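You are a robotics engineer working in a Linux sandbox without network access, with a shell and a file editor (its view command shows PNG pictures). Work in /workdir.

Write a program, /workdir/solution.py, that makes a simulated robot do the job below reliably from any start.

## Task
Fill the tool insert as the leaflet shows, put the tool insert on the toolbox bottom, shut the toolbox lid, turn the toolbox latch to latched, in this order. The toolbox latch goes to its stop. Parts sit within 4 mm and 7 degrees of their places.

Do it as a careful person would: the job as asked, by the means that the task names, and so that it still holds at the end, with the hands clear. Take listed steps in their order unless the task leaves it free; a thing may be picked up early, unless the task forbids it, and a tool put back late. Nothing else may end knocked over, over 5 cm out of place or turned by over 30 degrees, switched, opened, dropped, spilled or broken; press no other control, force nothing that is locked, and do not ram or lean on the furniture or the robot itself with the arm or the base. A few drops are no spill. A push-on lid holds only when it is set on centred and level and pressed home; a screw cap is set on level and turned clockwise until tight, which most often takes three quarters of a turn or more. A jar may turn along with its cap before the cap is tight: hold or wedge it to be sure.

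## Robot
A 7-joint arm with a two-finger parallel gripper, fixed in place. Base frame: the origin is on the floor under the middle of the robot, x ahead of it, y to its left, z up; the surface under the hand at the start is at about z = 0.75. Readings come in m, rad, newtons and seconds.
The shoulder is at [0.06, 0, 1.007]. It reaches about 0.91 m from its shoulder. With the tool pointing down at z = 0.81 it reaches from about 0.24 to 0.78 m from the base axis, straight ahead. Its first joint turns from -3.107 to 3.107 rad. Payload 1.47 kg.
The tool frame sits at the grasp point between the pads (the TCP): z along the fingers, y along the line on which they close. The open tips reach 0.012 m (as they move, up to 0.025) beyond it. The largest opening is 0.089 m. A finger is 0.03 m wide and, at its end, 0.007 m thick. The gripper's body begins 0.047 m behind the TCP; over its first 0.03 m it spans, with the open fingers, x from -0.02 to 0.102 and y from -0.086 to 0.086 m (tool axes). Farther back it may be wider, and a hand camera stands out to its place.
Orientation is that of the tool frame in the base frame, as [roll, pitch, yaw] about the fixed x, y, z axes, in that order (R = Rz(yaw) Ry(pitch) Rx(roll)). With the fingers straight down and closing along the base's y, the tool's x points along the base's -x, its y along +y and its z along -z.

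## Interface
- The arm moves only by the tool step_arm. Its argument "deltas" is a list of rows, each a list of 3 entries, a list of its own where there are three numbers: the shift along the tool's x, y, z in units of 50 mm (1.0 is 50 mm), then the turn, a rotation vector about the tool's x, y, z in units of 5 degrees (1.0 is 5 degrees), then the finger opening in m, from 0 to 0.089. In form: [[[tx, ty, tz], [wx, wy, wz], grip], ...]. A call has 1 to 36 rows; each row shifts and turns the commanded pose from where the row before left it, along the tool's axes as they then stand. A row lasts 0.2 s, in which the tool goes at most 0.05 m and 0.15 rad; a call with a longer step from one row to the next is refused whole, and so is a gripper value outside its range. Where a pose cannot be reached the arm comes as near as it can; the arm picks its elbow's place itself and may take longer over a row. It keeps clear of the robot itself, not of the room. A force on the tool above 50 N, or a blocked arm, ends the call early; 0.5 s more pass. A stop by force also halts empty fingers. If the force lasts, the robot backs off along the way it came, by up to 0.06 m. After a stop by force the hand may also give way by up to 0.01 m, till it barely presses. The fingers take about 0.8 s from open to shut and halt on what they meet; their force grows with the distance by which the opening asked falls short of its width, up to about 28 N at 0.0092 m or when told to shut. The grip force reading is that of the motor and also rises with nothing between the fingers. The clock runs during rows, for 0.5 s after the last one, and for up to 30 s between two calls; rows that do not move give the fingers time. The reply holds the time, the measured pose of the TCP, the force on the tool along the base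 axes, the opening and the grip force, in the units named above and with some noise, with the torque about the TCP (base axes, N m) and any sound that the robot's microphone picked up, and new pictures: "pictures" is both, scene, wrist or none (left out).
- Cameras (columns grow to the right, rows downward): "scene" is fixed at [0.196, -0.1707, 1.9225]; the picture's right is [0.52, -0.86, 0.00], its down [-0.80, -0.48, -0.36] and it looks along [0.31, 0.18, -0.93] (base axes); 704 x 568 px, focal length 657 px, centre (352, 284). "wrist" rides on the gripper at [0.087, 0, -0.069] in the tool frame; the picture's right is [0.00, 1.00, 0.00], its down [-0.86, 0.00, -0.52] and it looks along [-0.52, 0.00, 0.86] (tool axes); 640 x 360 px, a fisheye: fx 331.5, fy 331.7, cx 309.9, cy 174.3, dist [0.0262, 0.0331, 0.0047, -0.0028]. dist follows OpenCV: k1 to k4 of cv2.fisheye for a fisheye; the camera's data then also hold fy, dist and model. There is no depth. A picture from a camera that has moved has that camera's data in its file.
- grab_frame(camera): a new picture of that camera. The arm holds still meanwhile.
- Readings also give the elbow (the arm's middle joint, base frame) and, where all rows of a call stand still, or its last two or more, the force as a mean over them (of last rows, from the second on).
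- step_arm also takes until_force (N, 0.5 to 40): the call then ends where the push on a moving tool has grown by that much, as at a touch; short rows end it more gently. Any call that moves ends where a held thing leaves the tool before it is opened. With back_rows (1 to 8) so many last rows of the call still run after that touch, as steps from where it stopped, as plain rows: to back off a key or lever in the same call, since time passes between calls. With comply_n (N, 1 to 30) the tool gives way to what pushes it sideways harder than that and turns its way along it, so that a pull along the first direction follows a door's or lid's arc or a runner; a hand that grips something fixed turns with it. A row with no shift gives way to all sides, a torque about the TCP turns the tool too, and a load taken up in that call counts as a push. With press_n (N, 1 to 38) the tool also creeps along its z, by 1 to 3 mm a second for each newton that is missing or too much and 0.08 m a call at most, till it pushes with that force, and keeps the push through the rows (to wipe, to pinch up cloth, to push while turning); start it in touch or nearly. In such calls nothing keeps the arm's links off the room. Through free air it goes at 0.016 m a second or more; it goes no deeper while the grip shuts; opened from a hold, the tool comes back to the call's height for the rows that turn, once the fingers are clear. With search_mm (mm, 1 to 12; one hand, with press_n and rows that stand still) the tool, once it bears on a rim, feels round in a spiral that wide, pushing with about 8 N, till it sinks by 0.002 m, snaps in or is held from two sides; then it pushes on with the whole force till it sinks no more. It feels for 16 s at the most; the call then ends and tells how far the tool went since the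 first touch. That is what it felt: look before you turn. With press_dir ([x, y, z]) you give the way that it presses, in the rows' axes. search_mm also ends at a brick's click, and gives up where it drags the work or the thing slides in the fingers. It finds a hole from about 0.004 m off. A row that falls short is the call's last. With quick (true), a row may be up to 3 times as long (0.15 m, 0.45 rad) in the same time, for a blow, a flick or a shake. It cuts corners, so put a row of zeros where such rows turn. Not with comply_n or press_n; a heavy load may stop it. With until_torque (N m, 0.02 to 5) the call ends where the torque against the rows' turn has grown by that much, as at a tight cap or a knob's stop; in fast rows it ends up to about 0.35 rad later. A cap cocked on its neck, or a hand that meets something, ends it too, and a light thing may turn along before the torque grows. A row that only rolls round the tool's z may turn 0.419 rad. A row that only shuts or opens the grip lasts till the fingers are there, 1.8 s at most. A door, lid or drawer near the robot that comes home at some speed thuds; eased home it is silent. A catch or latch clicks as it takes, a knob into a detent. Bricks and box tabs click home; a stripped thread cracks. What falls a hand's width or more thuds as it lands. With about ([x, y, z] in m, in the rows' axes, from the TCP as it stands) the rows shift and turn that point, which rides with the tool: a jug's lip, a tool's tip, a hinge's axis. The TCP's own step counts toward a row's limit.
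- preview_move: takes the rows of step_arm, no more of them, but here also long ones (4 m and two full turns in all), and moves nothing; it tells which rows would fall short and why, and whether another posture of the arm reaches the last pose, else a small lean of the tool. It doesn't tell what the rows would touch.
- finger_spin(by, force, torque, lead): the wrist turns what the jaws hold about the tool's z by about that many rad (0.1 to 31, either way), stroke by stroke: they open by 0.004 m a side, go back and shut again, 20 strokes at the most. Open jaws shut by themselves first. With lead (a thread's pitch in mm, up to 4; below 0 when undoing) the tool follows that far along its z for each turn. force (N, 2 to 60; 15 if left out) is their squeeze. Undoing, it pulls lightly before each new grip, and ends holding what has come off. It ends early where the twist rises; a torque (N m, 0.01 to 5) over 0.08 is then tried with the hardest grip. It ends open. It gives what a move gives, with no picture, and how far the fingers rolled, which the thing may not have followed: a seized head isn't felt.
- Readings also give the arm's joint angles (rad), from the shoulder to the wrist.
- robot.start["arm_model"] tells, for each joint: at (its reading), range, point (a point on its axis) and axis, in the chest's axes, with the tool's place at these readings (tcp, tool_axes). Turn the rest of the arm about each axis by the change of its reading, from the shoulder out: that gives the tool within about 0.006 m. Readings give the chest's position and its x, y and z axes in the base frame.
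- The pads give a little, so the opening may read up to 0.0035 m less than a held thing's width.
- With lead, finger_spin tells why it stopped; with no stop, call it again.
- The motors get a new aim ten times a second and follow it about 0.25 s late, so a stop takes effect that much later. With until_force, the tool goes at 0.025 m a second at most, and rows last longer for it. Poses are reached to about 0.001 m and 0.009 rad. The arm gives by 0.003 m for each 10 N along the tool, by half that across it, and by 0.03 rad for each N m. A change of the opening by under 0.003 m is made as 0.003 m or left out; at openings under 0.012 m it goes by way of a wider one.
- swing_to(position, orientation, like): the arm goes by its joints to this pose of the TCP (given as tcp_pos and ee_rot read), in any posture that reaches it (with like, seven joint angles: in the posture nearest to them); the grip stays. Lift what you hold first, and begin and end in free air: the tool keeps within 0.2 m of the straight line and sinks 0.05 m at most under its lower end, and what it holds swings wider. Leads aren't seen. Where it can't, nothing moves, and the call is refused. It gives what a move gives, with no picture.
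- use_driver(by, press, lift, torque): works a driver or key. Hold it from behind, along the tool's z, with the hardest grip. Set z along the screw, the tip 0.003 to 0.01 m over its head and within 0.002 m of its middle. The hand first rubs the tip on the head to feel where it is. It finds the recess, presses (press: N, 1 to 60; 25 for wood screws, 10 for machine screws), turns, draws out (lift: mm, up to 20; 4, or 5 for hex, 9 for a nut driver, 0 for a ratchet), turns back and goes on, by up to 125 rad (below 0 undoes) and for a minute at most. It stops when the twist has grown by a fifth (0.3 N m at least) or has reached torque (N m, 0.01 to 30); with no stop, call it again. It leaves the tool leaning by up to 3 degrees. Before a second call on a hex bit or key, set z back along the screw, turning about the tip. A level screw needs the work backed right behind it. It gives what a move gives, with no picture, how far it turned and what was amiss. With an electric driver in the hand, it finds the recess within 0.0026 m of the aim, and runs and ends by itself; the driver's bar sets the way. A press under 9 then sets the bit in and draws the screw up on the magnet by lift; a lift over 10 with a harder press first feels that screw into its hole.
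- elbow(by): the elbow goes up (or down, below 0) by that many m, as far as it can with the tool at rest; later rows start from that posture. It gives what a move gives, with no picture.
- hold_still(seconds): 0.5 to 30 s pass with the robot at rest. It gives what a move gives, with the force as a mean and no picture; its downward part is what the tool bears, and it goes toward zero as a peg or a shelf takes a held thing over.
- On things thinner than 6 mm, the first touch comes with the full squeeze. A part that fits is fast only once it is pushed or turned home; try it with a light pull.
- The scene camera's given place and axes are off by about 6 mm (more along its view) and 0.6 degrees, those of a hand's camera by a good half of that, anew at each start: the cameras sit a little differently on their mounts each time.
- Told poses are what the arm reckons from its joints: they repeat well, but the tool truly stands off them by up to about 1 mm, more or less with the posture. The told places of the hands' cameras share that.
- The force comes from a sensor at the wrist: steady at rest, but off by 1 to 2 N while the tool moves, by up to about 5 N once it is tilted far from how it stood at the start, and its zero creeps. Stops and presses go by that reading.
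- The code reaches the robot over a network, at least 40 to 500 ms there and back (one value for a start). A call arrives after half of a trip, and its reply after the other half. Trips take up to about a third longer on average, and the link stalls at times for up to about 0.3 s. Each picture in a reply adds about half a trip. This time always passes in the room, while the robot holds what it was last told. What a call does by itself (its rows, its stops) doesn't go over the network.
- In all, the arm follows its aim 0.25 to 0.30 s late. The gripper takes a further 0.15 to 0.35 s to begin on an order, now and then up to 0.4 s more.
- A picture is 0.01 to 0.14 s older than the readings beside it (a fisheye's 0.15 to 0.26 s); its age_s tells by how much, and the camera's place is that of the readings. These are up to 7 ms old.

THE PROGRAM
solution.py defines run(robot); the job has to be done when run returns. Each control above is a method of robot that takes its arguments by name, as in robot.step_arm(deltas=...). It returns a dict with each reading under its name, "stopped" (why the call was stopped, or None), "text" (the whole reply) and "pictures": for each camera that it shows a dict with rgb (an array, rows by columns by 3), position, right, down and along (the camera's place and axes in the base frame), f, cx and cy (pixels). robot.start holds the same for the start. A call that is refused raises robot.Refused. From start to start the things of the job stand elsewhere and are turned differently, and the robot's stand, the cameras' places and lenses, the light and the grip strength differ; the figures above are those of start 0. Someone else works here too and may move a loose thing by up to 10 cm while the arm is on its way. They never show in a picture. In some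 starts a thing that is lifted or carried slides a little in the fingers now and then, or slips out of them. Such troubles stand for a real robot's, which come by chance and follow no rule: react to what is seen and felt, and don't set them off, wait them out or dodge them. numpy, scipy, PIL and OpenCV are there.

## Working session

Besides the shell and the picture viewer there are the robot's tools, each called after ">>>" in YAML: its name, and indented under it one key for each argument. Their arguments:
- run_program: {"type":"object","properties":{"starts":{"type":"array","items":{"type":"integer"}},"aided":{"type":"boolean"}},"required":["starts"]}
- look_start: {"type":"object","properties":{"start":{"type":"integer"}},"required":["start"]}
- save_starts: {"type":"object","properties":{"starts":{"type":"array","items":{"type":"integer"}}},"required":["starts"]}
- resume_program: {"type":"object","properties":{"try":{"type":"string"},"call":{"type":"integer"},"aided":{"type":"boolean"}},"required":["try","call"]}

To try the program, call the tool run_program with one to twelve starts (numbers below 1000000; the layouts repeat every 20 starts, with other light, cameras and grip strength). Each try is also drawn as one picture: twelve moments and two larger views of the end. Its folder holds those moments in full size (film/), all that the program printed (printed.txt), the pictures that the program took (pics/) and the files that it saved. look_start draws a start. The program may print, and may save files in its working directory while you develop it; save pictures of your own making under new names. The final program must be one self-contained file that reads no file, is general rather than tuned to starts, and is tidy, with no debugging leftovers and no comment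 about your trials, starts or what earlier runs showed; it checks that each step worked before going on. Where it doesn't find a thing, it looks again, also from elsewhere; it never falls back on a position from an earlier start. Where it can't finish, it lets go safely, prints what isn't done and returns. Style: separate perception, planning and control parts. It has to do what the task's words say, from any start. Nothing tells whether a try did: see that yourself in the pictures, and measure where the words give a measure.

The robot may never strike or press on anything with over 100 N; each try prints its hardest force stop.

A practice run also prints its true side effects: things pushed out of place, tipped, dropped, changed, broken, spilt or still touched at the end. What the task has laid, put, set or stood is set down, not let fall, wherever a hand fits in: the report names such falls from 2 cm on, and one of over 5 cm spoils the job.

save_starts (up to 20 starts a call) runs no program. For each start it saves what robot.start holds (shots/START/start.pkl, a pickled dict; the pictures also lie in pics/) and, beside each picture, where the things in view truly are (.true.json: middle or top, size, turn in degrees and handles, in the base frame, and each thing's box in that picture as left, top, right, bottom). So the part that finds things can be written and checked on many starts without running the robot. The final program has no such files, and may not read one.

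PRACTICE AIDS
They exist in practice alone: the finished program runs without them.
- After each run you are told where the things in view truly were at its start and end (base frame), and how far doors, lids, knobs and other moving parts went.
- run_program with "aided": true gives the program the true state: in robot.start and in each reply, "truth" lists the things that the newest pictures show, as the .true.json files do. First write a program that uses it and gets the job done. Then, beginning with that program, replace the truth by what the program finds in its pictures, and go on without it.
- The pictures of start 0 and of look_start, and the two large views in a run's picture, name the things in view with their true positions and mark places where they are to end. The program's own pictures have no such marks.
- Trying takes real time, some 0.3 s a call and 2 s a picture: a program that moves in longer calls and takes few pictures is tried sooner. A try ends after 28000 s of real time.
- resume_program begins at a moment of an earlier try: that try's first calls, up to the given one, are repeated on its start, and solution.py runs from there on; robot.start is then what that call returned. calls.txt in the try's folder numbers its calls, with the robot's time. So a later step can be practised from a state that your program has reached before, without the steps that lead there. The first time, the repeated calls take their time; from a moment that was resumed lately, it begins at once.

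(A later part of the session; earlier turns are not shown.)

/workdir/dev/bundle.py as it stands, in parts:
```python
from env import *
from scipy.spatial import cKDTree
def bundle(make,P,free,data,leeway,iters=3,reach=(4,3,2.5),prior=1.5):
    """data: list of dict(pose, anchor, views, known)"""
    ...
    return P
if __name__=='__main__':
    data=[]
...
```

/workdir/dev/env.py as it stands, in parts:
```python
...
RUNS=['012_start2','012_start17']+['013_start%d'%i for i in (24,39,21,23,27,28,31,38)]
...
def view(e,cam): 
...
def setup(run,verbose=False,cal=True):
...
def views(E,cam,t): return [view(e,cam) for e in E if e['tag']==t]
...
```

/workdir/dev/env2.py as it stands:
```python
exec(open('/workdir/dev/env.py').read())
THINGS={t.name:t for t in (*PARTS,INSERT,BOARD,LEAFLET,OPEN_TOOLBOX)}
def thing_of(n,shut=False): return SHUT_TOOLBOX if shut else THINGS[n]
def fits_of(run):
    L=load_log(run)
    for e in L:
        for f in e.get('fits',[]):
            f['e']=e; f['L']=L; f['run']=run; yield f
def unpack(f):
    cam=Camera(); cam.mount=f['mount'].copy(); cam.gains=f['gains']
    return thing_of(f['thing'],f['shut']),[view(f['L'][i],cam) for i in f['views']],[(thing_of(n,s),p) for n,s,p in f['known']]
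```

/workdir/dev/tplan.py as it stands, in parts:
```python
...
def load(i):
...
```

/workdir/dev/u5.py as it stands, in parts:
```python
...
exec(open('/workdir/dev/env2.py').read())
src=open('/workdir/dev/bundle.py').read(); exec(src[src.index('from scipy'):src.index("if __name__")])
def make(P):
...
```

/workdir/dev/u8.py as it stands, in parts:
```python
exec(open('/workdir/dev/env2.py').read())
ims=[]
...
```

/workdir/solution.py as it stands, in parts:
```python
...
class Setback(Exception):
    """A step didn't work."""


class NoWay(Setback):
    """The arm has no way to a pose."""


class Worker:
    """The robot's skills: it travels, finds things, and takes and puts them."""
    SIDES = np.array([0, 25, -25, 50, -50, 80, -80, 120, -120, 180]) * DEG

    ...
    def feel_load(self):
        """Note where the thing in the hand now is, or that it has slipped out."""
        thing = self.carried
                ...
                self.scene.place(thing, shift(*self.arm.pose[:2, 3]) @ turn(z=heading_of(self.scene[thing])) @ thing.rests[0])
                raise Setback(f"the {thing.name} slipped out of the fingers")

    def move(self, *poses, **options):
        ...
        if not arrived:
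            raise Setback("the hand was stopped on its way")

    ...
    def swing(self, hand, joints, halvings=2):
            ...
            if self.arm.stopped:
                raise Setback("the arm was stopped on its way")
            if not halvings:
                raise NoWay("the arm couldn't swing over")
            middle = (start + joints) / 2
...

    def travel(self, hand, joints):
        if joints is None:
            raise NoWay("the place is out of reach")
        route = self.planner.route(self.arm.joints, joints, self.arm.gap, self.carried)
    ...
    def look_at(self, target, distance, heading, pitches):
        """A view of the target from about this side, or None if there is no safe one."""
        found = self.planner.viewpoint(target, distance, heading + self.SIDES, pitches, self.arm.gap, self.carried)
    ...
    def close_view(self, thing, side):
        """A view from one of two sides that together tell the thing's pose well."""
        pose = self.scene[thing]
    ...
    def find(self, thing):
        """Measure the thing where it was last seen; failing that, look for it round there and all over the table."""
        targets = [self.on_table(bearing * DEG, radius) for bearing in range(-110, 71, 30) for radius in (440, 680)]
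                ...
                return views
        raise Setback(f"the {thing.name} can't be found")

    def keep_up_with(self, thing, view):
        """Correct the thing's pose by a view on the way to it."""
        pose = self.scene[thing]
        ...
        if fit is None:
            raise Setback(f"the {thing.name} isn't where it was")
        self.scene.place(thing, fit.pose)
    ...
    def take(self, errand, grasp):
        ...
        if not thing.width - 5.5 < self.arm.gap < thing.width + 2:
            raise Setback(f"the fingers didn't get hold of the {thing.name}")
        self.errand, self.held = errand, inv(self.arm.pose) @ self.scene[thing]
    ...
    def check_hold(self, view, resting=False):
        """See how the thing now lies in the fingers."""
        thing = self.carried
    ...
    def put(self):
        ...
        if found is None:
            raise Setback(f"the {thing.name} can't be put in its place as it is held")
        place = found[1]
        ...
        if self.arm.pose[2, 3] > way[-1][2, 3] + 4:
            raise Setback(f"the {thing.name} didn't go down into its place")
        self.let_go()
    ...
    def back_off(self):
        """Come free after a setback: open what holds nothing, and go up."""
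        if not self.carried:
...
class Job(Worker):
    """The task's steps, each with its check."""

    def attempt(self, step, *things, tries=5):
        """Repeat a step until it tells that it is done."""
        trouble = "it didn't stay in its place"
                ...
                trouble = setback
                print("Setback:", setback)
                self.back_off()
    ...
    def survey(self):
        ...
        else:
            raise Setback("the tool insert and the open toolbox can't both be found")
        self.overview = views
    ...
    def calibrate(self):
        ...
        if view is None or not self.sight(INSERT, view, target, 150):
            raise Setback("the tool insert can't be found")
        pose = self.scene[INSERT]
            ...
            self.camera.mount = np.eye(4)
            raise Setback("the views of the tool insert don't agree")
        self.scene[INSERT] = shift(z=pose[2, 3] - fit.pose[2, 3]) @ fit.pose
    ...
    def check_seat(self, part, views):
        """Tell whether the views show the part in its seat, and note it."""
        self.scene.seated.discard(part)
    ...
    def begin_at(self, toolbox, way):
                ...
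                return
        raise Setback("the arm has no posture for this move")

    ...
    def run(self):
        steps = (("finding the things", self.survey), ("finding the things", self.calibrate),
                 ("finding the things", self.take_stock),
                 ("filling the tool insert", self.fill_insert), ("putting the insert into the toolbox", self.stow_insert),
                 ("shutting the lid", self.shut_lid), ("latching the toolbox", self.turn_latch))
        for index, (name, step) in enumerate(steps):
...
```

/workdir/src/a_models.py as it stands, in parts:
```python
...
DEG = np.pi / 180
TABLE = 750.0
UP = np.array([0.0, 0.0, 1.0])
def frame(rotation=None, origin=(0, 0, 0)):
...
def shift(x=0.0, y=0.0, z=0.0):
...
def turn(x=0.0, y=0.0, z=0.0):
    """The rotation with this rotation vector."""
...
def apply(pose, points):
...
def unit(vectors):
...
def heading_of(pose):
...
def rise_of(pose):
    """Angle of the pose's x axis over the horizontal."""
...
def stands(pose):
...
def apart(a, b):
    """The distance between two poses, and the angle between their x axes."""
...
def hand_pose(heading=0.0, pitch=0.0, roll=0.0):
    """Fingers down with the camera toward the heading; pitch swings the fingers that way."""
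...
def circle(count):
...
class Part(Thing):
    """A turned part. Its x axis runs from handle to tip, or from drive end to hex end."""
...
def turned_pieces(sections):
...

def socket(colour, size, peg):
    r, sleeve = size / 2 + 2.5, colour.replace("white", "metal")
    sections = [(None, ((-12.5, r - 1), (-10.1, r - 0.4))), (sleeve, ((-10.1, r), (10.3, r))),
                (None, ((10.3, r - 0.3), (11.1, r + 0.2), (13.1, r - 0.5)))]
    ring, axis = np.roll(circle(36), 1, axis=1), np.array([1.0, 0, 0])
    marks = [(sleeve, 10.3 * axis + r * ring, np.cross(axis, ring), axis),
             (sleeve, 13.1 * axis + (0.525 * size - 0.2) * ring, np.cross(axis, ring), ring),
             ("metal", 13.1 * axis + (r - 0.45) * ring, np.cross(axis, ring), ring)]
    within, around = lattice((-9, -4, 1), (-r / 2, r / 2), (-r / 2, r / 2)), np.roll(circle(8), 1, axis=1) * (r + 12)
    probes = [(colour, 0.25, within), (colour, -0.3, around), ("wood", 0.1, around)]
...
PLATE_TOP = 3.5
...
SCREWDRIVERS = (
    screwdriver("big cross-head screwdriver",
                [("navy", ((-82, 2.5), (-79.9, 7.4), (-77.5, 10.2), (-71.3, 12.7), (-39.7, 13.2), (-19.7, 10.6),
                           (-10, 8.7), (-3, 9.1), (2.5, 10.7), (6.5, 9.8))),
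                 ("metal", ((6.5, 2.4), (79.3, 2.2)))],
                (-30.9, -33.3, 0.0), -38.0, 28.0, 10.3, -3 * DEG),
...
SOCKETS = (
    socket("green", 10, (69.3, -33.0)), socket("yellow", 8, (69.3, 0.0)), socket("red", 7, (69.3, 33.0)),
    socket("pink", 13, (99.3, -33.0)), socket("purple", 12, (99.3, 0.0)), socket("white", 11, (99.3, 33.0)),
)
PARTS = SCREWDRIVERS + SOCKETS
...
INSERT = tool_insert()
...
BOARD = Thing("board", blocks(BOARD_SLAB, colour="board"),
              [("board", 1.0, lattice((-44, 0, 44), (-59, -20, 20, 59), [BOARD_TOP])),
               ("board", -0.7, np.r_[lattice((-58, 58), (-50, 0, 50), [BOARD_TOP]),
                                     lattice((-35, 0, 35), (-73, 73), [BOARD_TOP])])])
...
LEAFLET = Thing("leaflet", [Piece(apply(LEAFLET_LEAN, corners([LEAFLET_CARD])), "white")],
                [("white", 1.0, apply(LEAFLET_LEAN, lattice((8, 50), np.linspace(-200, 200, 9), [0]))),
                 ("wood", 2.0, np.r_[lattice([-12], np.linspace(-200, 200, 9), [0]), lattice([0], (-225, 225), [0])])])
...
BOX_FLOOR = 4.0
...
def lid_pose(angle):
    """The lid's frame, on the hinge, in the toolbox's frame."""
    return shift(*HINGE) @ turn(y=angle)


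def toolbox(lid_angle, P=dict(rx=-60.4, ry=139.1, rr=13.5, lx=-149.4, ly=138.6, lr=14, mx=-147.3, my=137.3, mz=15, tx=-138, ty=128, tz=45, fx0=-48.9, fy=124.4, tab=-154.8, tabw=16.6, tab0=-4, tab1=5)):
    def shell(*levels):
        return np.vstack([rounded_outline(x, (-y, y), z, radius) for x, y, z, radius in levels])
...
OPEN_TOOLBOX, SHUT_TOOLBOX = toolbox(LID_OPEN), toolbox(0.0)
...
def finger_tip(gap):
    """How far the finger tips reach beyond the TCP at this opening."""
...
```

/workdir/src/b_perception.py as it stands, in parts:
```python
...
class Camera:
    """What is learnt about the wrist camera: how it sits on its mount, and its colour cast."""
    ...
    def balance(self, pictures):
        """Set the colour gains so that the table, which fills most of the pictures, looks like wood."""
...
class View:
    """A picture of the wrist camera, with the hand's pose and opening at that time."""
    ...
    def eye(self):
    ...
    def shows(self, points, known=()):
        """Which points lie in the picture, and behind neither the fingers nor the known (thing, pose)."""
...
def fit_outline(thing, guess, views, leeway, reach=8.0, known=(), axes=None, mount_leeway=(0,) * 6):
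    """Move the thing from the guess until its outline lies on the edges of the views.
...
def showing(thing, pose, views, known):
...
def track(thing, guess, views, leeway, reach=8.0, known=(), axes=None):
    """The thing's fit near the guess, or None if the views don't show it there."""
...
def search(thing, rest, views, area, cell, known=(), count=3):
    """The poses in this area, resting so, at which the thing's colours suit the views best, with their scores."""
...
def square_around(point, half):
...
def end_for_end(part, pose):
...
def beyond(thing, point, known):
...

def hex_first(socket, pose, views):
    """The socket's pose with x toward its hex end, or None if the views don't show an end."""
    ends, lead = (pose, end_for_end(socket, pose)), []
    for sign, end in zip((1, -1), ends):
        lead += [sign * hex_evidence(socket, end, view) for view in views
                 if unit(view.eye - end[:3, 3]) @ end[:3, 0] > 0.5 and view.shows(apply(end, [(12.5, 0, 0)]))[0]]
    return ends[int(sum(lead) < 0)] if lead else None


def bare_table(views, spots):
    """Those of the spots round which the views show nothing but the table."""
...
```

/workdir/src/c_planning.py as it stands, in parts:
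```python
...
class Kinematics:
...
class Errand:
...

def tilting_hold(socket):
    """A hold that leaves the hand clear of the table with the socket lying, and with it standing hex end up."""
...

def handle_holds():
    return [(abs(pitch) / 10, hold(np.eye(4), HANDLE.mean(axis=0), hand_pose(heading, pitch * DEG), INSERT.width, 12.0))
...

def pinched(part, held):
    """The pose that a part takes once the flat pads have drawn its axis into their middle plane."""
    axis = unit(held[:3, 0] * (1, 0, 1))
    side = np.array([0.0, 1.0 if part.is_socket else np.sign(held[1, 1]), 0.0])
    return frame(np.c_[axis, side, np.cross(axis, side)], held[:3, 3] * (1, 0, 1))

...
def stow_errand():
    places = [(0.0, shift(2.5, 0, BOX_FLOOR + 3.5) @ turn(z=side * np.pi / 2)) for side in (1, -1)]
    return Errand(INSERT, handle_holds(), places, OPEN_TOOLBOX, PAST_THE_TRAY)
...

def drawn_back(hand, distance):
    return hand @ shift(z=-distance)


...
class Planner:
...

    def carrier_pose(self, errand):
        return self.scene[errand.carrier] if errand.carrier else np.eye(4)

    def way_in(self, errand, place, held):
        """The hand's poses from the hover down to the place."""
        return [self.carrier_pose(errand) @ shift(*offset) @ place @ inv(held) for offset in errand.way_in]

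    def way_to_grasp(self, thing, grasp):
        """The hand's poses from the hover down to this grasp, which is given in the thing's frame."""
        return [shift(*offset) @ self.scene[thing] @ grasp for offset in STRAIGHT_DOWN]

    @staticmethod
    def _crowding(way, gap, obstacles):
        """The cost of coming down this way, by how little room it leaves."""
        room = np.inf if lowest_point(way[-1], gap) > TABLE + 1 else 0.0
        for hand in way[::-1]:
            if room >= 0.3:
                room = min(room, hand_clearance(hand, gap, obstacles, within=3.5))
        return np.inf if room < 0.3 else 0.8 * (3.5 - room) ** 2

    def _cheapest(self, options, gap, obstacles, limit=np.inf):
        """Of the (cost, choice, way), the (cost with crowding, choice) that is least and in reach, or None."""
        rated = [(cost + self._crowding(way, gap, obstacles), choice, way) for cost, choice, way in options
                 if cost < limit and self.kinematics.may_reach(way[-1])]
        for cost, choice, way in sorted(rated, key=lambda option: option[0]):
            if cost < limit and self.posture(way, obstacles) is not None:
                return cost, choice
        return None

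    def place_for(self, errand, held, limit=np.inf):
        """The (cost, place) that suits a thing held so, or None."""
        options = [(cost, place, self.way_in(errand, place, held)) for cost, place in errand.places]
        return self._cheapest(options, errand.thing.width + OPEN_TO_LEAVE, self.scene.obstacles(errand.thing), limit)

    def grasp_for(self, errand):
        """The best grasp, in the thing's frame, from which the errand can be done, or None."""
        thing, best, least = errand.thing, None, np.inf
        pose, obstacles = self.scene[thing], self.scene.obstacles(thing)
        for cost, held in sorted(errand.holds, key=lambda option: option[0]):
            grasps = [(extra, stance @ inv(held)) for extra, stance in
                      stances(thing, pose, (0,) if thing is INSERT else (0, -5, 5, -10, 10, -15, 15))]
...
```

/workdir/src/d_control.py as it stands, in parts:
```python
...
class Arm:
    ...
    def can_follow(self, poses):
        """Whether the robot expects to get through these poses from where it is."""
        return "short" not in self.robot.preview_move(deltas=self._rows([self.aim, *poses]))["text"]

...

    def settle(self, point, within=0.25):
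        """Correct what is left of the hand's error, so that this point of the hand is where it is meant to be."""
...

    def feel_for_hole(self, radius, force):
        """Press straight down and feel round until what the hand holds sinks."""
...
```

View /workdir/v/a.png

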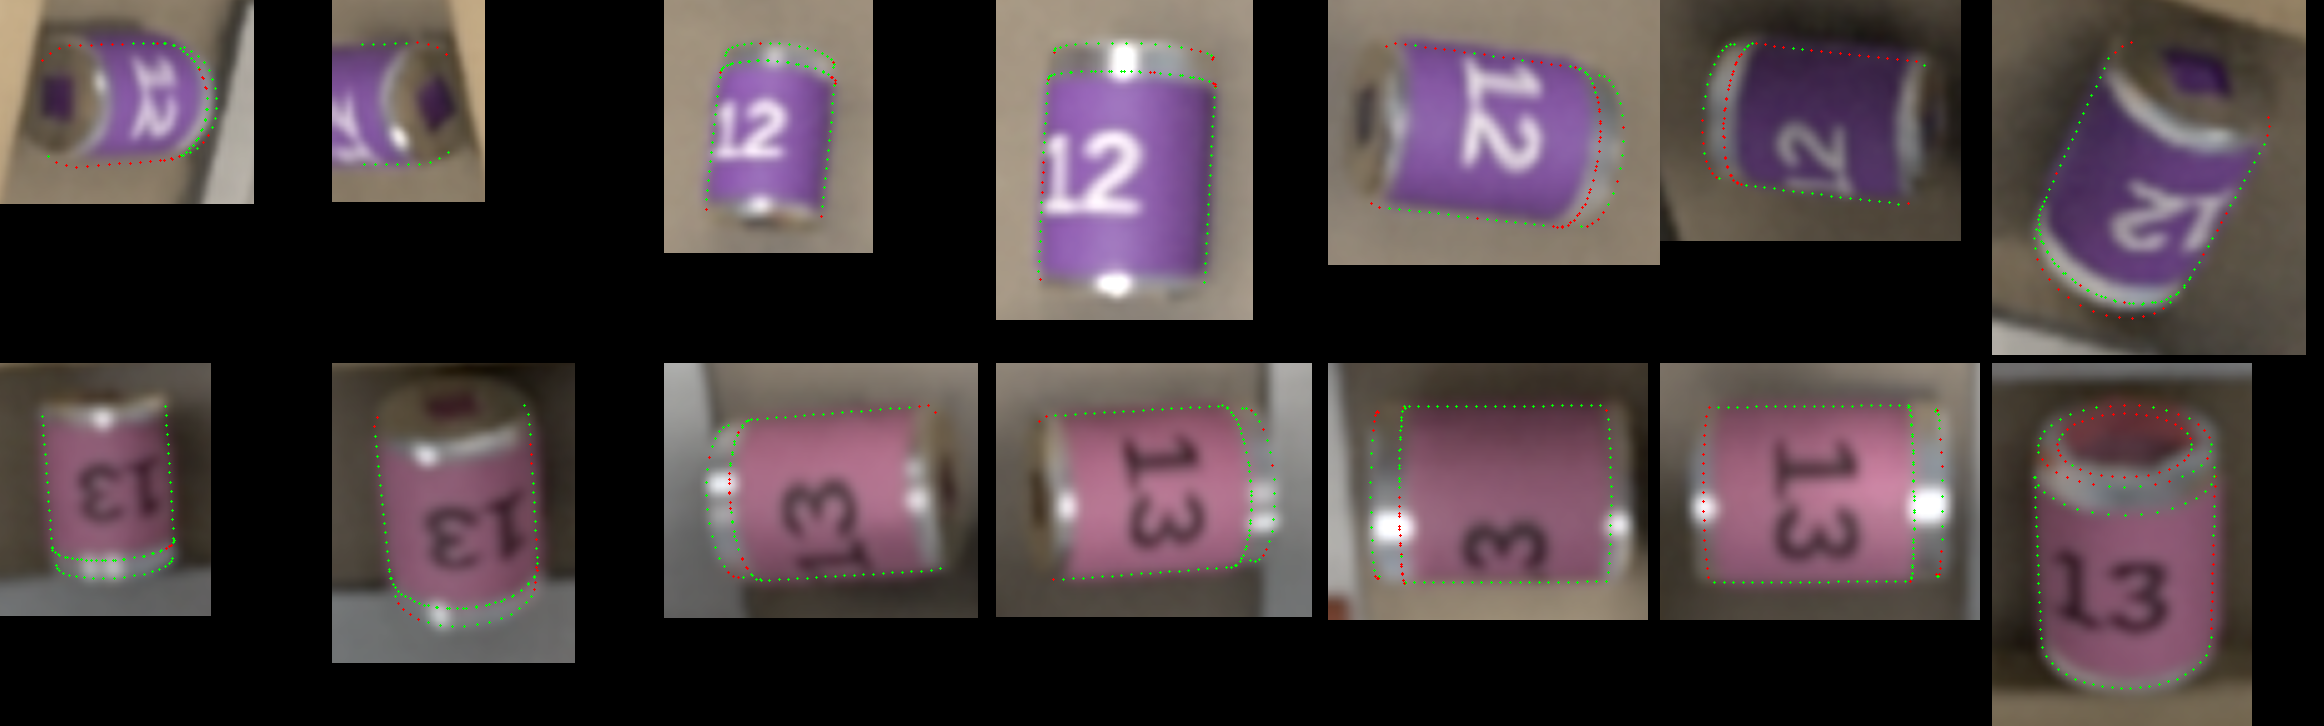

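```bash
cd /workdir; cat > dev/u9.py <<'EOF'
import sys; sys.path.insert(0,'/workdir/dev')
exec(open('/workdir/dev/env2.py').read())
src=open('/workdir/dev/bundle.py').read(); exec(src[src.index('from scipy'):src.index("if __name__")])
def mk(s,P):
    colour=s.name.split()[0]; size=s.width-5
    r, sleeve = size / 2 + 2.5, colour.replace("white", "metal"); rs=r+P['dr']
    sections = [(None, ((-12.5, r - 1), (P['a'], rs - 0.4))), (sleeve, ((P['a'], rs), (P['b'], rs))),
                (None, ((P['b'], rs - 0.3), (P['b']+.8, r + 0.2), (P['t'], r + P['ro']-.05)))]
    ring, axis = np.roll(circle(36), 1, axis=1), np.array([1.0, 0, 0])
    marks = [(sleeve, P['b'] * axis + rs * ring, np.cross(axis, ring), axis),(sleeve, P['a'] * axis + rs * ring, np.cross(axis, ring), -axis),
             (sleeve, P['t'] * axis + (0.525 * size + P['ri']) * ring, np.cross(axis, ring), ring),
             ("metal", P['t'] * axis + (r + P['ro']) * ring, np.cross(axis, ring), ring)]
    return Part(s.name, turned_pieces(sections), s.probes, s.rests, marks, profile=s.profile, seat=s.seat,width=s.width,is_socket=True)
S=[setup(r) for r in RUNS]
for s,run,flip in ((SOCKETS[4],0,1),(SOCKETS[3],3,0),(SOCKETS[2],None,0),(SOCKETS[1],None,0),(SOCKETS[0],None,0)):
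    data=[]
    for k,(E,cam,T) in enumerate(S):
        if k>5 and run is None: continue
        K=[(t,p) for t,p in T.items() if t is not s]; g=T[s].copy()
        if stands(g): g[2,3]=771.5; V=views(E,cam,'board')[1:]
        else:
            g=end_for_end(s,g) if flip else g; g[2,3]=750+s.width/2; V=[view(e,cam) for e in E if e['tag'] in('board','lying','cal')]
        V=showing(s,g,V,K); g=fit_outline(mk(s,dict(dr=0,a=-10.4,b=9.8,t=12.7,ri=-.2,ro=-.45)),g,V,(3,3,0,0,0,.2*(not stands(g))),6,K).pose
        for v in V: data.append(dict(anchor=g,pose=g,views=[v],known=K))
    print(s.name,len(data)); P=bundle(lambda P:mk(s,P),dict(dr=0,a=-10.4,b=9.8,t=12.7,ri=-.2,ro=-.45),'dr a b t ri ro'.split(),data,(1.5,1.5,1.5,1e-4,1e-4,1e-4),3)
EOF
python dev/u9.py | grep -v '^[01] '
```

```text
purple socket 34
2 support 0.83 {'dr': 0.05, 'a': -10.15, 'b': 9.6, 't': 13.1, 'ri': -0.08, 'ro': -0.46}
pink socket 38
2 support 0.78 {'dr': 0.17, 'a': -10.25, 'b': 9.67, 't': 12.89, 'ri': -0.02, 'ro': -0.14}
red socket 18
2 support 0.81 {'dr': -0.04, 'a': -10.15, 'b': 10.78, 't': 13.15, 'ri': -0.23, 'ro': -0.35}
yellow socket 18
2 support 0.78 {'dr': -0.19, 'a': -10.31, 'b': 11.64, 't': 12.69, 'ri': -0.18, 'ro': -0.22}
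green socket 18
2 support 0.81 {'dr': -0.14, 'a': -9.91, 'b': 10.11, 't': 12.99, 'ri': -0.11, 'ro': -0.59}
```

```bash
cd /workdir; python - <<'EOF'
p='/workdir/src/a_models.py'; s=open(p).read()
a=s.index('def socket('); b=s.index('    within, around')
s=s[:a]+'''def socket(colour, size, peg):
    r, sleeve = size / 2 + 2.5, colour.replace("white", "metal")
    sections = [(None, ((-12.5, r - 1), (-10.2, r - 0.4))), (sleeve, ((-10.2, r), (10, r))),
                (None, ((10, r - 0.3), (10.8, r + 0.2), (13, r - 0.45)))]
    ring, axis = np.roll(circle(36), 1, axis=1), np.array([1.0, 0, 0])
    marks = [(edge, x * axis + radius * ring, np.cross(axis, ring), outward) for edge, x, radius, outward in (
        (sleeve, -10.2, r, -axis), (sleeve, 10, r, axis), (sleeve, 13, 0.525 * size - 0.1, ring), ("metal", 13, r - 0.4, ring))]
'''+s[b:]
open(p,'w').write(s)

p='/workdir/src/c_planning.py'; s=open(p).read()
s=s.replace("""    side = np.array([0.0, 1.0 if part.is_socket else np.sign(held[1, 1]), 0.0])
""","""    side = np.array([0.0, -np.copysign(1.0, axis[0]), 0.0])
""").replace("def pinched(part, held):","def pinched(held):").replace("drawn its axis into their middle plane.","drawn its axis into their middle plane.")
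s=s.replace("shift(2.5, 0, BOX_FLOOR + 3.5)","shift(2.5, 0, BOX_FLOOR + PLATE_TOP)")
a=s.index('def tilting_hold('); b=s.index('def handle_holds')
s=s[:a]+'''def tilting_holds(socket, hex_up):
    """Holds that leave the hand clear of the table with the socket lying, and standing hex end up or down."""
    pose = turn(z=0.0 if hex_up else np.pi)
    return [(0.0, hold(pose, (-1.5, 0, 0), hand_pose(np.pi, 55 * DEG), socket.width, socket.width / 2 - 1.5))]


'''+s[b:]
a=s.index('    def carrier_pose(')
s=s[:a]+'''    def carrier_pose(self, errand):
        return self.scene[errand.carrier] if errand.carrier else np.eye(4)

    def way_down(self, errand, hand):
        """The hand's poses from the hover down to this one, with the errand's thing in it."""
        return [shift(*self.carrier_pose(errand)[:3, :3] @ offset) @ hand for offset in errand.way_in]

    def way_to_place(self, errand, place, held):
        return self.way_down(errand, self.carrier_pose(errand) @ place @ inv(held))

    def way_to_grasp(self, errand, grasp):
        """The empty hand's poses from the hover down to this grasp, which is given in the thing's frame."""
        return [shift(z=height) @ self.scene[errand.thing] @ grasp for height in (errand.way_in[0, 2], 25, 0)]

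    @staticmethod
    def _crowding(way, gap, obstacles):
        """The cost of coming down this way, by how little room it leaves."""
        room = np.inf if lowest_point(way[-1], gap) > TABLE + 1 else 0.0
        for hand in way[::-1]:
            if room >= 0.3:
                room = min(room, hand_clearance(hand, gap, obstacles, within=3.5))
        return np.inf if room < 0.3 else 0.8 * (3.5 - room) ** 2

    def _cheapest(self, options, gap, obstacles, limit=np.inf):
        """Of the (cost, choice, way), the (cost with crowding, choice) that is least and in reach, or None."""
        rated = [(cost + self._crowding(way, gap, obstacles), choice, way) for cost, choice, way in options
                 if cost < limit and self.kinematics.may_reach(way[-1])]
        for cost, choice, way in sorted(rated, key=lambda option: option[0]):
            if cost < limit and self.posture(way, obstacles) is not None:
                return cost, choice
        return None

    def place_for(self, errand, held, opened=OPEN_TO_LEAVE, limit=np.inf):
        """The (cost, place) that suits a thing held so, with room to open the fingers by that much, or None."""
        options = [(cost, place, self.way_to_place(errand, place, held)) for cost, place in errand.places]
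        return self._cheapest(options, errand.thing.width + opened, self.scene.obstacles(errand.thing), limit)

    def grasp_for(self, errand):
        """The best grasp, in the thing's frame, from which the errand can be done, or None."""
        thing, best, least = errand.thing, None, np.inf
        pose, obstacles = self.scene[thing], self.scene.obstacles(thing)
        turns = stances(thing, pose, (0,) if thing is INSERT else (0, -5, 5, -10, 10, -15, 15))
        for cost, held in sorted(errand.holds, key=lambda option: option[0]):
            grasps = [(extra, inv(pose) @ stance @ inv(held)) for extra, stance in turns]
            options = [(extra, grasp, self.way_to_grasp(errand, grasp)) for extra, grasp in grasps]
            take = self._cheapest(options, thing.width + OPEN_TO_TAKE, obstacles, least - cost)
            put = take and self.place_for(errand, held, limit=least - cost - take[0])
            if put:
                best, least = take[1], cost + take[0] + put[0]
        return best

    def table_errand(self, part, holds, rests):
        """To a free spot of the table, in one of these rests; a lying part lies square to the arm."""
        others = self.scene.obstacles(part)
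        spots = [spot for spot in self.scene.free_spots if cdist([spot], others[:, :3]).min() > 95]
        places = []
        for spot, rest in itertools.product(sorted(spots, key=lambda spot: norm(spot - self.scene[part][:3, 3]))[:3], rests):
            for side in (1,) if stands(rest) else (1, -1):
                places += stances(part, shift(*spot[:2]) @ turn(z=self.kinematics.bearing(spot) + side * np.pi / 2) @ rest)
        return Errand(part, holds, places, None, STRAIGHT_DOWN)

    def errands_for(self, part):
        """What may be done next to bring the part to its seat, in order of preference."""
        pose, seating = self.scene[part], seat_errand(part)
        if not part.is_socket or rise_of(pose) > np.pi / 4:
            return [seating, self.table_errand(part, seating.holds, part.rests[:1])]
        if stands(pose):
            return [self.table_errand(part, tilting_holds(part, hex_up=False), part.rests[1:]),
                    self.table_errand(part, [(cost, held @ turn(z=np.pi)) for cost, held in seating.holds],
                                      [part.rests[0] @ turn(z=np.pi)])]
        return [self.table_errand(part, tilting_holds(part, hex_up=True), part.rests[:1]),
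                self.table_errand(part, level_holds(part, (0, -15, 15, 30), (0, -6, 6)), part.rests[1:])]
'''
open(p,'w').write(s)

p='/workdir/src/d_control.py'; s=open(p).read()
a=s.index('    def settle('); b=s.index('    def feel_for_hole')
s=s[:a]+'''    def lag(self, point):
        """By how much this point of the hand is short of its aim, along the table."""
        return (apply(self.aim, point) - apply(self.pose, point)) * (1, 1, 0)

'''+s[b:]
s=s.replace('''return "short" not in self.robot.preview_move''','''return "every row is in reach" in self.robot.preview_move''')
open(p,'w').write(s)
EOF
cat > src/e_job.py <<'EOF'
# ======================================================================================
# The job
# ======================================================================================

class Setback(Exception):
    """A step didn't work."""


class NoWay(Setback):
    """The arm has no way to a pose."""


class Worker:
    """The robot's skills: it travels, finds things, and takes and puts them."""
    SIDES = np.array([0, 25, -25, 50, -50, 80, -80, 120, -120, 180]) * DEG

    def __init__(self, robot):
        self.arm, self.camera, self.scene = Arm(robot), Camera(), Scene()
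        self.kinematics = Kinematics(robot.start)
        self.planner = Planner(self.kinematics, self.scene)
        self.errand = None      # the errand of the thing in the hand
        self.held = None        # that thing's pose in the hand

    @property
    def carried(self):
        return self.errand and self.errand.thing

    def on_table(self, bearing, radius):
        return (self.kinematics.shoulder + apply(turn(z=bearing), (radius, 0, 0))) * (1, 1, 0) + TABLE * UP

    # ---- Travelling

    def feel_load(self):
        """Note where the thing in the hand now is, or that it has slipped out."""
        thing = self.carried
        if thing:
            pose = self.arm.pose @ self.held
            self.scene.place(thing, pose)
            if self.arm.gap < 0.45 * thing.width:
                self.errand = None
                self.scene.place(thing, shift(*pose[:2, 3]) @ turn(z=heading_of(pose)) @ thing.rests[0])
                raise Setback(f"the {thing.name} slipped out of the fingers")

    def move(self, *poses, **options):
        arrived = self.arm.move(*poses, **options)
        self.feel_load()
        if not arrived:
            raise Setback("the hand was stopped on its way")

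    def lower(self, *poses, step=3.0):
        self.move(*poses, step=step, turn_step=1.5 * DEG, until_force=5)

    def swing(self, hand, joints, halvings=2):
        start = self.arm.joints
        arrived = self.arm.swing(hand, joints)
        self.feel_load()
        if not arrived:
            if self.arm.stopped:
                raise Setback("the arm was stopped on its way")
            if not halvings:
                raise NoWay("the arm couldn't swing over")
            middle = (start + joints) / 2
            self.swing(self.kinematics.forward(middle)[0], middle, halvings - 1)
            self.swing(hand, joints, halvings - 1)

    def travel(self, hand, joints):
        if joints is None:
            raise NoWay("the place is out of reach")
        route = self.planner.route(self.arm.joints, joints, self.arm.gap, self.carried)
        if self.carried is INSERT:
            self.move(*self.planner.level_carry(self.arm.joints, route, self.held)[:-1], hand, step=14, turn_step=4 * DEG)
            return
        for stop in route:
            self.swing(hand if stop is joints else self.kinematics.forward(stop)[0], stop)

    def back_off(self):
        """Come free after a setback: open what holds nothing, and go up."""
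        if not self.carried:
            self.arm.fingers(max(self.arm.opening, min(self.arm.gap + 8, 89)))
        lift = TABLE + 90 - lowest_point(self.arm.aim, self.arm.gap)
        if lift > 0:
            self.arm.move(shift(z=lift) @ self.arm.aim, step=5.0, until_force=10)

    # ---- Finding things

    def look(self):
        view = View(self.arm.look(), self.camera, self.arm.pose, self.arm.gap)
        self.feel_load()
        return view

    def look_at(self, target, distance, heading, pitches):
        """A view of the target from about this side, or None if there is no safe one."""
        found = self.planner.viewpoint(target, distance, heading + self.SIDES, pitches, self.arm.gap, self.carried)
        try:
            self.travel(*found or (None, None))
        except NoWay:
            return None
        return self.look()

    def close_view(self, thing, side):
        """A view from one of two sides that together tell the thing's pose well."""
        pose = self.scene[thing]
        target, heading = pose[:3, 3], heading_of(pose)
        if thing is OPEN_TOOLBOX:
            return self.look_at(apply(pose, (45, 0, 115)), 290, heading, (31, 20, 45) if side > 0 else (65, 55, 45))
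        if thing is SHUT_TOOLBOX:
            return self.look_at(apply(pose, (-40, 0, 100)), 280, heading, (45, 55, 31) if side > 0 else (75, 65, 55))
        if thing.is_socket and not stands(pose):
            return self.look_at(target, 160, heading + (side < 0) * np.pi, (-10, 0, 10))
        if thing.is_socket or thing is BOARD:
            return self.look_at(target, 170 if thing.is_socket else 210, self.kinematics.bearing(target) + side * 70 * DEG,
                                (5, 15, 25))
        return self.look_at(target, 230 if thing is INSERT else 190, heading + side * 90 * DEG, (5, 15, 31))

    def close_views(self, thing):
        return list(filter(None, [self.close_view(thing, side) for side in (1, -1)]))

    def sight(self, thing, views, target, span=130):
        """Find the thing in the views: where it was last seen, else up to `span` from the target."""
        fit = locate(thing, self.scene[thing], views, self.scene.known(thing)) if thing in self.scene else None
        if views and (fit is None or np.mean(fit.support) < 0.72):
            found = detect(thing, views, square_around(target, span), self.scene.known(*self.scene.group(thing)))
            fit = max(filter(None, (fit, found)), key=lambda fit: fit.score, default=None)
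        if fit:
            self.scene.place(thing, fit.pose)
        return fit is not None

    def sight_neighbours(self, thing, views):
        target = self.scene[thing][:3, 3]
        for part in PARTS:
            if part not in (thing, self.carried, *self.scene.seated):
                if norm(self.scene[part][:3, 3] - target) < 120 if part in self.scene else part.is_socket == thing.is_socket:
                    self.sight(part, views, target)

    def measure(self, thing):
        """Fit the thing in two close views, and anew if they were badly aimed. Returns the views, or None."""
        for _ in range(3):
            expected, views = self.scene[thing], self.close_views(thing)
            if not self.sight(thing, views, expected[:3, 3]):
                return None
            distance, angle = apart(expected, self.scene[thing])
            if distance < 25 and np.sin(angle) < 0.4:
                break
        self.sight_neighbours(thing, views)
        return views

    def find(self, thing):
        """Measure the thing where it was last seen; failing that, look for it round there and all over the table."""
        views = thing in self.scene and self.measure(thing)
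        last = self.scene[thing if thing in self.scene else INSERT][:3, 3]
        targets = [self.on_table(bearing * DEG, radius) for bearing in range(-100, 76, 25) for radius in (420, 660)]
        distance = 300 if isinstance(thing, Part) else 450
        for target in [last, *sorted(targets, key=lambda target: norm(target - last))]:
            if not views:
                view = self.look_at(target, distance, self.kinematics.bearing(target), (31, 45, 20))
                views = view and self.sight(thing, [view], target, 0.8 * distance) and self.measure(thing)
        if not views:
            raise Setback(f"the {thing.name} can't be found")
        return views

    def keep_up_with(self, thing, view):
        """Correct the thing's pose by a view on the way to it."""
        pose = self.scene[thing]
        fit = track(thing, pose, [view], (3, 3, 0, 0, 0, 0.05 * (not stands(pose))), 6, self.scene.known(thing))
        if fit is None:
            raise Setback(f"the {thing.name} isn't where it was")
        self.scene.place(thing, fit.pose)

    # ---- Taking and putting

    def take(self, errand, grasp):
        thing = errand.thing
        self.scene.seated.discard(thing)
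        self.arm.fingers(thing.width + OPEN_TO_TAKE)
        way = self.planner.way_to_grasp(errand, grasp)
        self.travel(way[0], self.planner.posture(way, self.scene.obstacles(thing)))
        for stage, step in ((1, 4.0), (2, 1.5)):
            self.keep_up_with(thing, self.look())
            self.lower(self.planner.way_to_grasp(errand, grasp)[stage], step=step)
        self.arm.fingers(0)
        if not thing.width - 5.5 < self.arm.gap < thing.width + 2:
            raise Setback(f"the fingers didn't get hold of the {thing.name}")
        self.errand, self.held = errand, inv(self.arm.pose) @ self.scene[thing]
        if thing is not INSERT:
            self.held = pinched(self.held)
        self.check_hold(self.look(), resting=True)
        self.move(*self.planner.way_down(errand, self.arm.aim)[-2::-1], step=6.0)

    def check_hold(self, view, resting=False):
        """See how the thing now lies in the fingers."""
        thing = self.carried
        pads = self.arm.pose @ shift(z=finger_tip(thing.width) - 5)
        leeway = (1.5, 0.4, 0.3, 0.01, 0.01, 0.02) if resting else (2, 0.4, 2, 0.01, 0.05, 0.02)
        fit = track(thing, self.scene[thing], [view], leeway, 6, self.scene.known(thing), pads)
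        if fit:
            self.held = inv(self.arm.pose) @ fit.pose
            self.feel_load()

    def put(self):
        errand, thing = self.errand, self.carried
        found = self.planner.place_for(errand, self.held) or self.planner.place_for(errand, self.held, opened=-1.0)
        if found is None:
            raise Setback(f"the {thing.name} can't be put in its place as it is held")
        way = self.planner.way_to_place(errand, found[1], self.held)
        self.travel(way[0], self.planner.posture(way, self.scene.obstacles(thing)))
        for stage in (0, 1):
            if stage:
                self.lower(way[1], step=4.0)
            view = self.look()
            self.check_hold(view)
            if errand.carrier:
                self.keep_up_with(errand.carrier, view)
            way = self.planner.way_to_place(errand, found[1], self.held)
        self.lower(*way[1:-1], shift(z=13) @ way[-1], step=1.5)
        self.set_down(way[-1])
        self.let_go()
        self.move(*way[-2::-1], step=6.0)

    def set_down(self, hand):
        """Go the last stretch by touch. A socket that lands on its peg feels round for it."""
        thing = self.carried
        aim = shift(*0.7 * self.arm.lag(self.held[:3, 3])) @ hand
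        self.arm.move(shift(z=12.5) @ aim, shift(z=-3) @ aim, step=0.6, until_force=3.5)
        if self.arm.pose[2, 3] > hand[2, 3] + 4 and thing.is_socket and self.errand.carrier:
            self.arm.feel_for_hole(3, 8)
        self.feel_load()
        if self.arm.pose[2, 3] > hand[2, 3] + 4:
            raise Setback(f"the {thing.name} didn't go down into its place")

    def let_go(self):
        self.arm.fingers(self.carried.width + OPEN_TO_LEAVE)
        self.errand = None

    def deliver(self):
        """Put the thing in the hand in its place; after a setback, measure the place anew."""
        for tries_left in (2, 1, 0):
            try:
                return self.put()
            except Setback as setback:
                if not (self.carried and tries_left):
                    raise
                print("Setback:", setback)
                self.back_off()
                if self.errand.carrier:
                    self.find(self.errand.carrier)

    def put_aside(self, taken_from):
        """Put the thing in the hand on a free spot, the insert back; failing that, down where it is."""
        thing = self.carried
        self.back_off()
        self.errand = (Errand(INSERT, [], [(0.0, taken_from)], None, STRAIGHT_DOWN) if thing is INSERT
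                       else self.planner.table_errand(thing, [], thing.rests))
        try:
            self.deliver()
        finally:
            if self.carried:
                self.arm.move(shift(z=TABLE - lowest_point(self.arm.aim, self.arm.gap)) @ self.arm.aim,
                              step=2.0, until_force=3.5)
                self.feel_load()
                self.let_go()

    def do_errand(self, errands):
        """Do the first of the errands for which there is a grasp. It ends with the hand empty."""
        thing = errands[0].thing
        for errand in errands:
            grasp, taken_from = self.planner.grasp_for(errand), self.scene[thing]
            if grasp is not None:
                try:
                    self.take(errand, grasp)
                    return self.deliver()
                finally:
                    if self.carried:
                        self.put_aside(taken_from)
        raise Setback(f"the {thing.name} can't be got at")

    # ---- Moving what is hinged to the toolbox; the ways are given in its frame

    def begin_at(self, toolbox, way):
        """Go to the beginning of the way in a posture that allows all of it."""
        poses = [self.scene[toolbox] @ hand for hand in way]
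        for joints in self.planner.easy_postures(poses, self.scene.obstacles(toolbox)):
            self.travel(poses[0], joints)
            if self.arm.can_follow(poses[::len(poses) // 35 + 1][1:] + poses[-1:]):
                self.keep_up_with(toolbox, self.look())
                return
        raise Setback("the arm has no posture for this move")

    def along(self, toolbox, way, **options):
        self.move(*(self.scene[toolbox] @ hand for hand in way), **options)

    def lead(self, toolbox, way, width, squeezed):
        """Pinch what is so wide at the way's start, lead it along and draw back. Tells whether it was there."""
        try:
            self.along(toolbox, way[:1], step=3.0, until_force=5)
            self.arm.fingers(squeezed)
            caught = self.arm.gap > (width + squeezed) / 2 - 0.3
            if caught:
                self.along(toolbox, way[1:])
            return caught
        finally:
            self.arm.fingers(OPEN_AT_TOOLBOX)
            self.arm.move(drawn_back(self.arm.aim), step=8.0)


class Job(Worker):
    """The task's steps, each with its check."""

    def attempt(self, step, *things, tries):
        """Repeat a step until it tells that it is done."""
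        trouble = "its check failed"
        for _ in range(tries):
            try:
                if step(*things):
                    return
            except Setback as setback:
                trouble = setback
                print("Setback:", setback)
                self.back_off()
        raise Setback(trouble)

    def survey(self):
        """Look over the table from high up until the insert and the toolbox are found. Returns the views."""
        shots = []
        for bearings in ((30, -5, -40, -70), (-105, 65), (100, -140)):
            for bearing in np.array(bearings) * DEG:
                self.travel(*self.planner.viewpoint(self.on_table(bearing, 560), 470, [bearing], [31], self.arm.gap)
                            or (None, None))
                shots.append((self.arm.look(), self.camera, self.arm.pose, self.arm.gap))
            self.camera.balance([shot[0] for shot in shots[:3]])
            views, area = [View(*shot) for shot in shots], square_around(self.kinematics.shoulder, 900)
            self.scene.clear()
            for thing, cell in ((OPEN_TOOLBOX, 8), (LEAFLET, 8), (INSERT, 4), (BOARD, 4)):
                score, pose = search(thing, thing.rests[0], views, area, cell, self.scene.known())[0]
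                if score > 0.5:
                    self.scene[thing] = pose
            if INSERT in self.scene and OPEN_TOOLBOX in self.scene:
                return views
        raise Setback("the tool insert and the open toolbox can't both be found")

    def calibrate(self):
        """Learn how the camera sits on the hand, from views of the insert from above and from four sides."""
        target = self.scene[INSERT][:3, 3]
        view = self.look_at(target, 300, self.kinematics.bearing(target), (31, 20))
        if view is None or not self.sight(INSERT, [view], target, 150):
            raise Setback("the tool insert can't be found")
        pose = self.scene[INSERT]
        views = [self.look_at(apply(pose, (60, 0, 0)), 190, heading_of(pose) + side * DEG, (15, 0, 25))
                 for side in (-90, 0, 90, 180)]
        fit = fit_outline(INSERT, pose, [view, *filter(None, views)], (20, 20, 0.5, 0, 0, 0.3), 14,
                          mount_leeway=(4, 4, 4, 0.01, 0.01, 0.01))
        if min(fit.support) < 0.65 or fit.strain > 2.5:
            self.camera.mount = np.eye(4)
            raise Setback("the views of the tool insert don't agree")
        self.scene[INSERT] = shift(z=pose[2, 3] - fit.pose[2, 3]) @ fit.pose

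    def take_stock(self):
        """Note where the things are, and where the table is free."""
        overview = self.survey()
        self.calibrate()
        for part in SCREWDRIVERS:
            self.sight(part, overview, self.on_table(-40 * DEG, 520), 480)
        if BOARD in self.scene:
            target, views = self.scene[BOARD][:3, 3], self.close_views(BOARD)
            for thing in (BOARD, *SOCKETS):
                self.sight(thing, views, target)
        spots = [self.on_table(bearing * DEG, radius) for bearing in range(-75, 61, 5) for radius in (420, 480, 540)]
        self.scene.free_spots = bare_table(overview, spots)
        return True

    def note_seat(self, part):
        """Tell whether the part was last seen in its seat, and note it."""
        distance, angle = apart(self.scene[part], self.scene[INSERT] @ part.seat)
        if distance < 3.2 and angle < 5 * DEG:
            self.scene.seated.add(part)
        return part in self.scene.seated

    def check_seat(self, part, views):
        """Tell whether the views show the part in its seat, and note it."""
        self.scene.seated.discard(part)
        fit = track(part, self.scene[INSERT] @ part.seat, views, (3, 3, 1.5, 0, 0.03, 0.03), 6, self.scene.known(part))
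        if fit:
            self.scene[part] = fit.pose
        return fit is not None and self.note_seat(part)

    def seat(self, part):
        """Bring the part into its seat, or one step nearer to it. Tells whether it is seated."""
        views = self.find(part)
        if part.is_socket:
            self.scene[part] = hex_first(part, self.scene[part], views)
        if beyond(INSERT, self.scene[part][:3, 3], self.scene.known()) < 0:
            self.keep_up_with(INSERT, views[-1])
            if self.note_seat(part):
                return True
        self.do_errand(self.planner.errands_for(part))
        if apart(self.scene[part], self.scene[INSERT] @ part.seat)[0] > 15:
            return False
        view = self.look()
        self.keep_up_with(INSERT, view)
        return self.check_seat(part, [view])

    def fill_insert(self):
        for part in PARTS:
            if part not in self.scene.seated:
                self.attempt(self.seat, part, tries=8)
        views = self.find(INSERT)
        return all([self.check_seat(part, views) for part in PARTS])

    def stow_insert(self):
        self.find(OPEN_TOOLBOX)
        self.find(INSERT)
        self.do_errand([stow_errand()])
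        view = self.look()
        self.keep_up_with(OPEN_TOOLBOX, view)
        self.keep_up_with(INSERT, view)
        offset = apply(inv(self.scene[OPEN_TOOLBOX]), self.scene[INSERT][:3, 3])
        return norm(offset[:2]) < 8 and offset[2] < BOX_FLOOR + 7

    def shut_lid(self):
        self.find(OPEN_TOOLBOX)
        arc = lid_arc()
        self.arm.fingers(OPEN_AT_TOOLBOX)
        self.begin_at(OPEN_TOOLBOX, [drawn_back(arc[0]), *arc, drawn_back(arc[-1])])
        if not self.lead(OPEN_TOOLBOX, arc, 33.5, 31):
            raise Setback("the fingers didn't get hold of the lid's tab")
        self.scene[SHUT_TOOLBOX] = self.scene.pop(OPEN_TOOLBOX)
        for thing in self.scene.group(INSERT):
            del self.scene[thing]
        self.scene.seated.clear()
        return True

    def turn_latch(self):
        self.find(SHUT_TOOLBOX)
        lift, push, twist = latch_lift(), latch_push(), latch_twist()
        to_push = [shift(-25, 0, 0) @ drawn_back(lift[-1]), push[0]]
        to_twist = [shift(-30, 0, -10) @ push[-1], drawn_back(twist[0])]
        self.arm.fingers(OPEN_AT_TOOLBOX)
        self.begin_at(SHUT_TOOLBOX, [drawn_back(lift[0]), *lift, *to_push, *push, *to_twist, *twist, drawn_back(twist[-1])])
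        self.lead(SHUT_TOOLBOX, lift, 35, 33)
        self.along(SHUT_TOOLBOX, to_push, step=10.0)
        self.arm.fingers(0)
        self.along(SHUT_TOOLBOX, push[1:2], step=6.0)
        self.along(SHUT_TOOLBOX, push[2:], step=2.0)
        self.along(SHUT_TOOLBOX, to_twist, step=8.0)
        self.arm.fingers(OPEN_AT_TOOLBOX)
        self.look()
        self.arm.heard = ""
        self.lead(SHUT_TOOLBOX, twist, 35, 30)
        clicked = "click" in self.arm.heard
        self.find(SHUT_TOOLBOX)
        return clicked

    def run(self):
        steps = {"finding the things": self.take_stock, "filling the tool insert": self.fill_insert,
                 "putting the insert into the toolbox": self.stow_insert,
                 "shutting the lid": self.shut_lid, "latching the toolbox": self.turn_latch}
        for index, step in enumerate(steps.values()):
            try:
                self.attempt(step, tries=3)
            except Setback as setback:
                print(f"Not done: {', '.join(list(steps)[index:])} ({setback}).")
                return
        print("Done.")


def run(robot):
    Job(robot).run()
EOF
python - <<'EOF'
p='/workdir/src/c_planning.py'; s=open(p).read()
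s=s.replace('''def drawn_back(hand, distance):
    return hand @ shift(z=-distance)
''','''def lid_arc():
    """The lid's way from open to shut; it is eased home."""
    return [on_lid_tab(angle * DEG) for angle in np.r_[np.arange(120, 5, -2.5), np.arange(5, -0.1, -0.5)]]


def drawn_back(hand):
    return hand @ shift(z=-40)
''').replace('''in the toolbox's frame

def on_lid_tab''','''in the toolbox's frame

OPEN_AT_TOOLBOX = 48.0


def on_lid_tab''')
open(p,'w').write(s)
p='/workdir/src/b_perception.py'; s=open(p).read()
a=s.index('def hex_first'); b=s.index('def bare_table')
s=s[:a]+'''def hex_first(socket, pose, views):
    """The socket's pose, turned round if the views show that its x axis points to the drive end."""
    ends, lead = (pose, end_for_end(socket, pose)), 0.0
    for (sign, end), view in itertools.product(zip((1, -1), ends), views):
        if unit(view.eye - end[:3, 3]) @ end[:3, 0] > 0.5 and view.shows(apply(end, [(12.5, 0, 0)]))[0]:
            lead += sign * (hex_evidence(socket, end, view) + 0.12)
    return ends[int(lead < 0)]


'''+s[b:]
open(p,'w').write(s)
EOF
grep -n "g 3[0-9]\.[0-9]" runs/01[01]_start9/p.txt | cut -c1-140 | head -12; grep -n "fingers\|grip\|0.03" dev/e5.py | head
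```

```text
13:        a.go(a.p + B@[-0.03,0,-0.01])
15:        a.go(p-0.03*R[:,2], R, grip=0.05, still=4); a.go(p,R,step=0.01,still=2,pictures='both'); rep('at')
16:        a.go(a.p, grip=0.03, still=5, pictures='both'); rep('grip')
21:            a.take(robot.step_arm(deltas=rows+[[[0,0,0],[0,0,0],0.03]]*2, pictures='both')); rep(t)
22:        a.go(a.p, grip=0.05, still=6, pictures='both'); rep('open')
```

```bash
cd /workdir; python - <<'EOF'
import pickle,numpy as np
for r in ('008','010','011'):
    L=pickle.load(open(f'runs/{r}_start9/log.pkl','rb'))
    print(r,[(round(1000*e['kw']['deltas'][-1][2],1),round(1000*e['r']['finger_gap'],1),e['r']['grasp_force']) for e in L if 'deltas' in e['kw'] and 'finger_gap' in e['r'] and 0.02<e['kw']['deltas'][-1][2]<0.04][:22])
    print([ (k,e['r'][k]) for e in L for k in e['r'] if 'heard' in k])
EOF
```

```text
Traceback (most recent call last):
  File "<stdin>", line 4, in <module>
KeyError: 'kw'
```

```bash
cd /workdir; python - <<'EOF'
import pickle,numpy as np
for r in ('008','010','011'):
    L=pickle.load(open(f'runs/{r}_start9/log.pkl','rb'))
    print(L[0].keys() if r=='008' else '')
    print(r,[(round(1000*e['finger_gap'],1),e['grasp_force']) for e in L if 'finger_gap' in e and 0.02<e['finger_gap']<0.04][:22])
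    print([ (k,e[k]) for e in L for k in e if 'heard' in k], [l for e in L for l in e.get('text','').split('\n') if 'heard' in l])
EOF
grep -n "grip=" dev/e4.py | cut -c1-200
```

```text
dict_keys(['stopped', 'text', 't', 'tcp_pos', 'ee_rot', 'wrist_force', 'moment', 'finger_gap', 'grasp_force', 'joint angles', 'elbow', 'chest position', 'chest axes', 'truth', 'pictures', 'arm_model'])
008 [(34.1, 16.8), (34.1, 17.0), (34.1, 16.5), (34.1, 16.5), (34.1, 17.1), (34.1, 16.5), (34.1, 16.8), (34.1, 17.0), (34.1, 16.9), (34.8, 16.4), (35.2, 16.9), (34.8, 16.6)]
[('heard', 'thud')] ['heard: thud']

010 []
[] []

011 [(34.8, 16.5), (34.8, 16.7), (34.8, 16.6), (34.8, 16.6), (34.8, 16.4), (34.8, 16.3), (34.8, 16.4), (34.8, 16.7), (34.8, 16.6), (34.8, 16.8), (34.8, 16.6), (34.8, 16.9)]
[('heard', 'click')] ['heard: click']
21:        a.swing(p-0.05*R[:,2]+[0,0,0.02], R); a.go(a.p, grip=0.045, still=3)
24:        a.go(a.p, grip=0.031, still=4)
27:        a.go(a.p, grip=0.05, still=5)
31:        a.go(a.p, grip=0.033, still=4,pictures='wrist')
33:        a.go(a.p, grip=0.05, still=8,pictures='both'); print(truth(a.r)['toolbox latch'])
```

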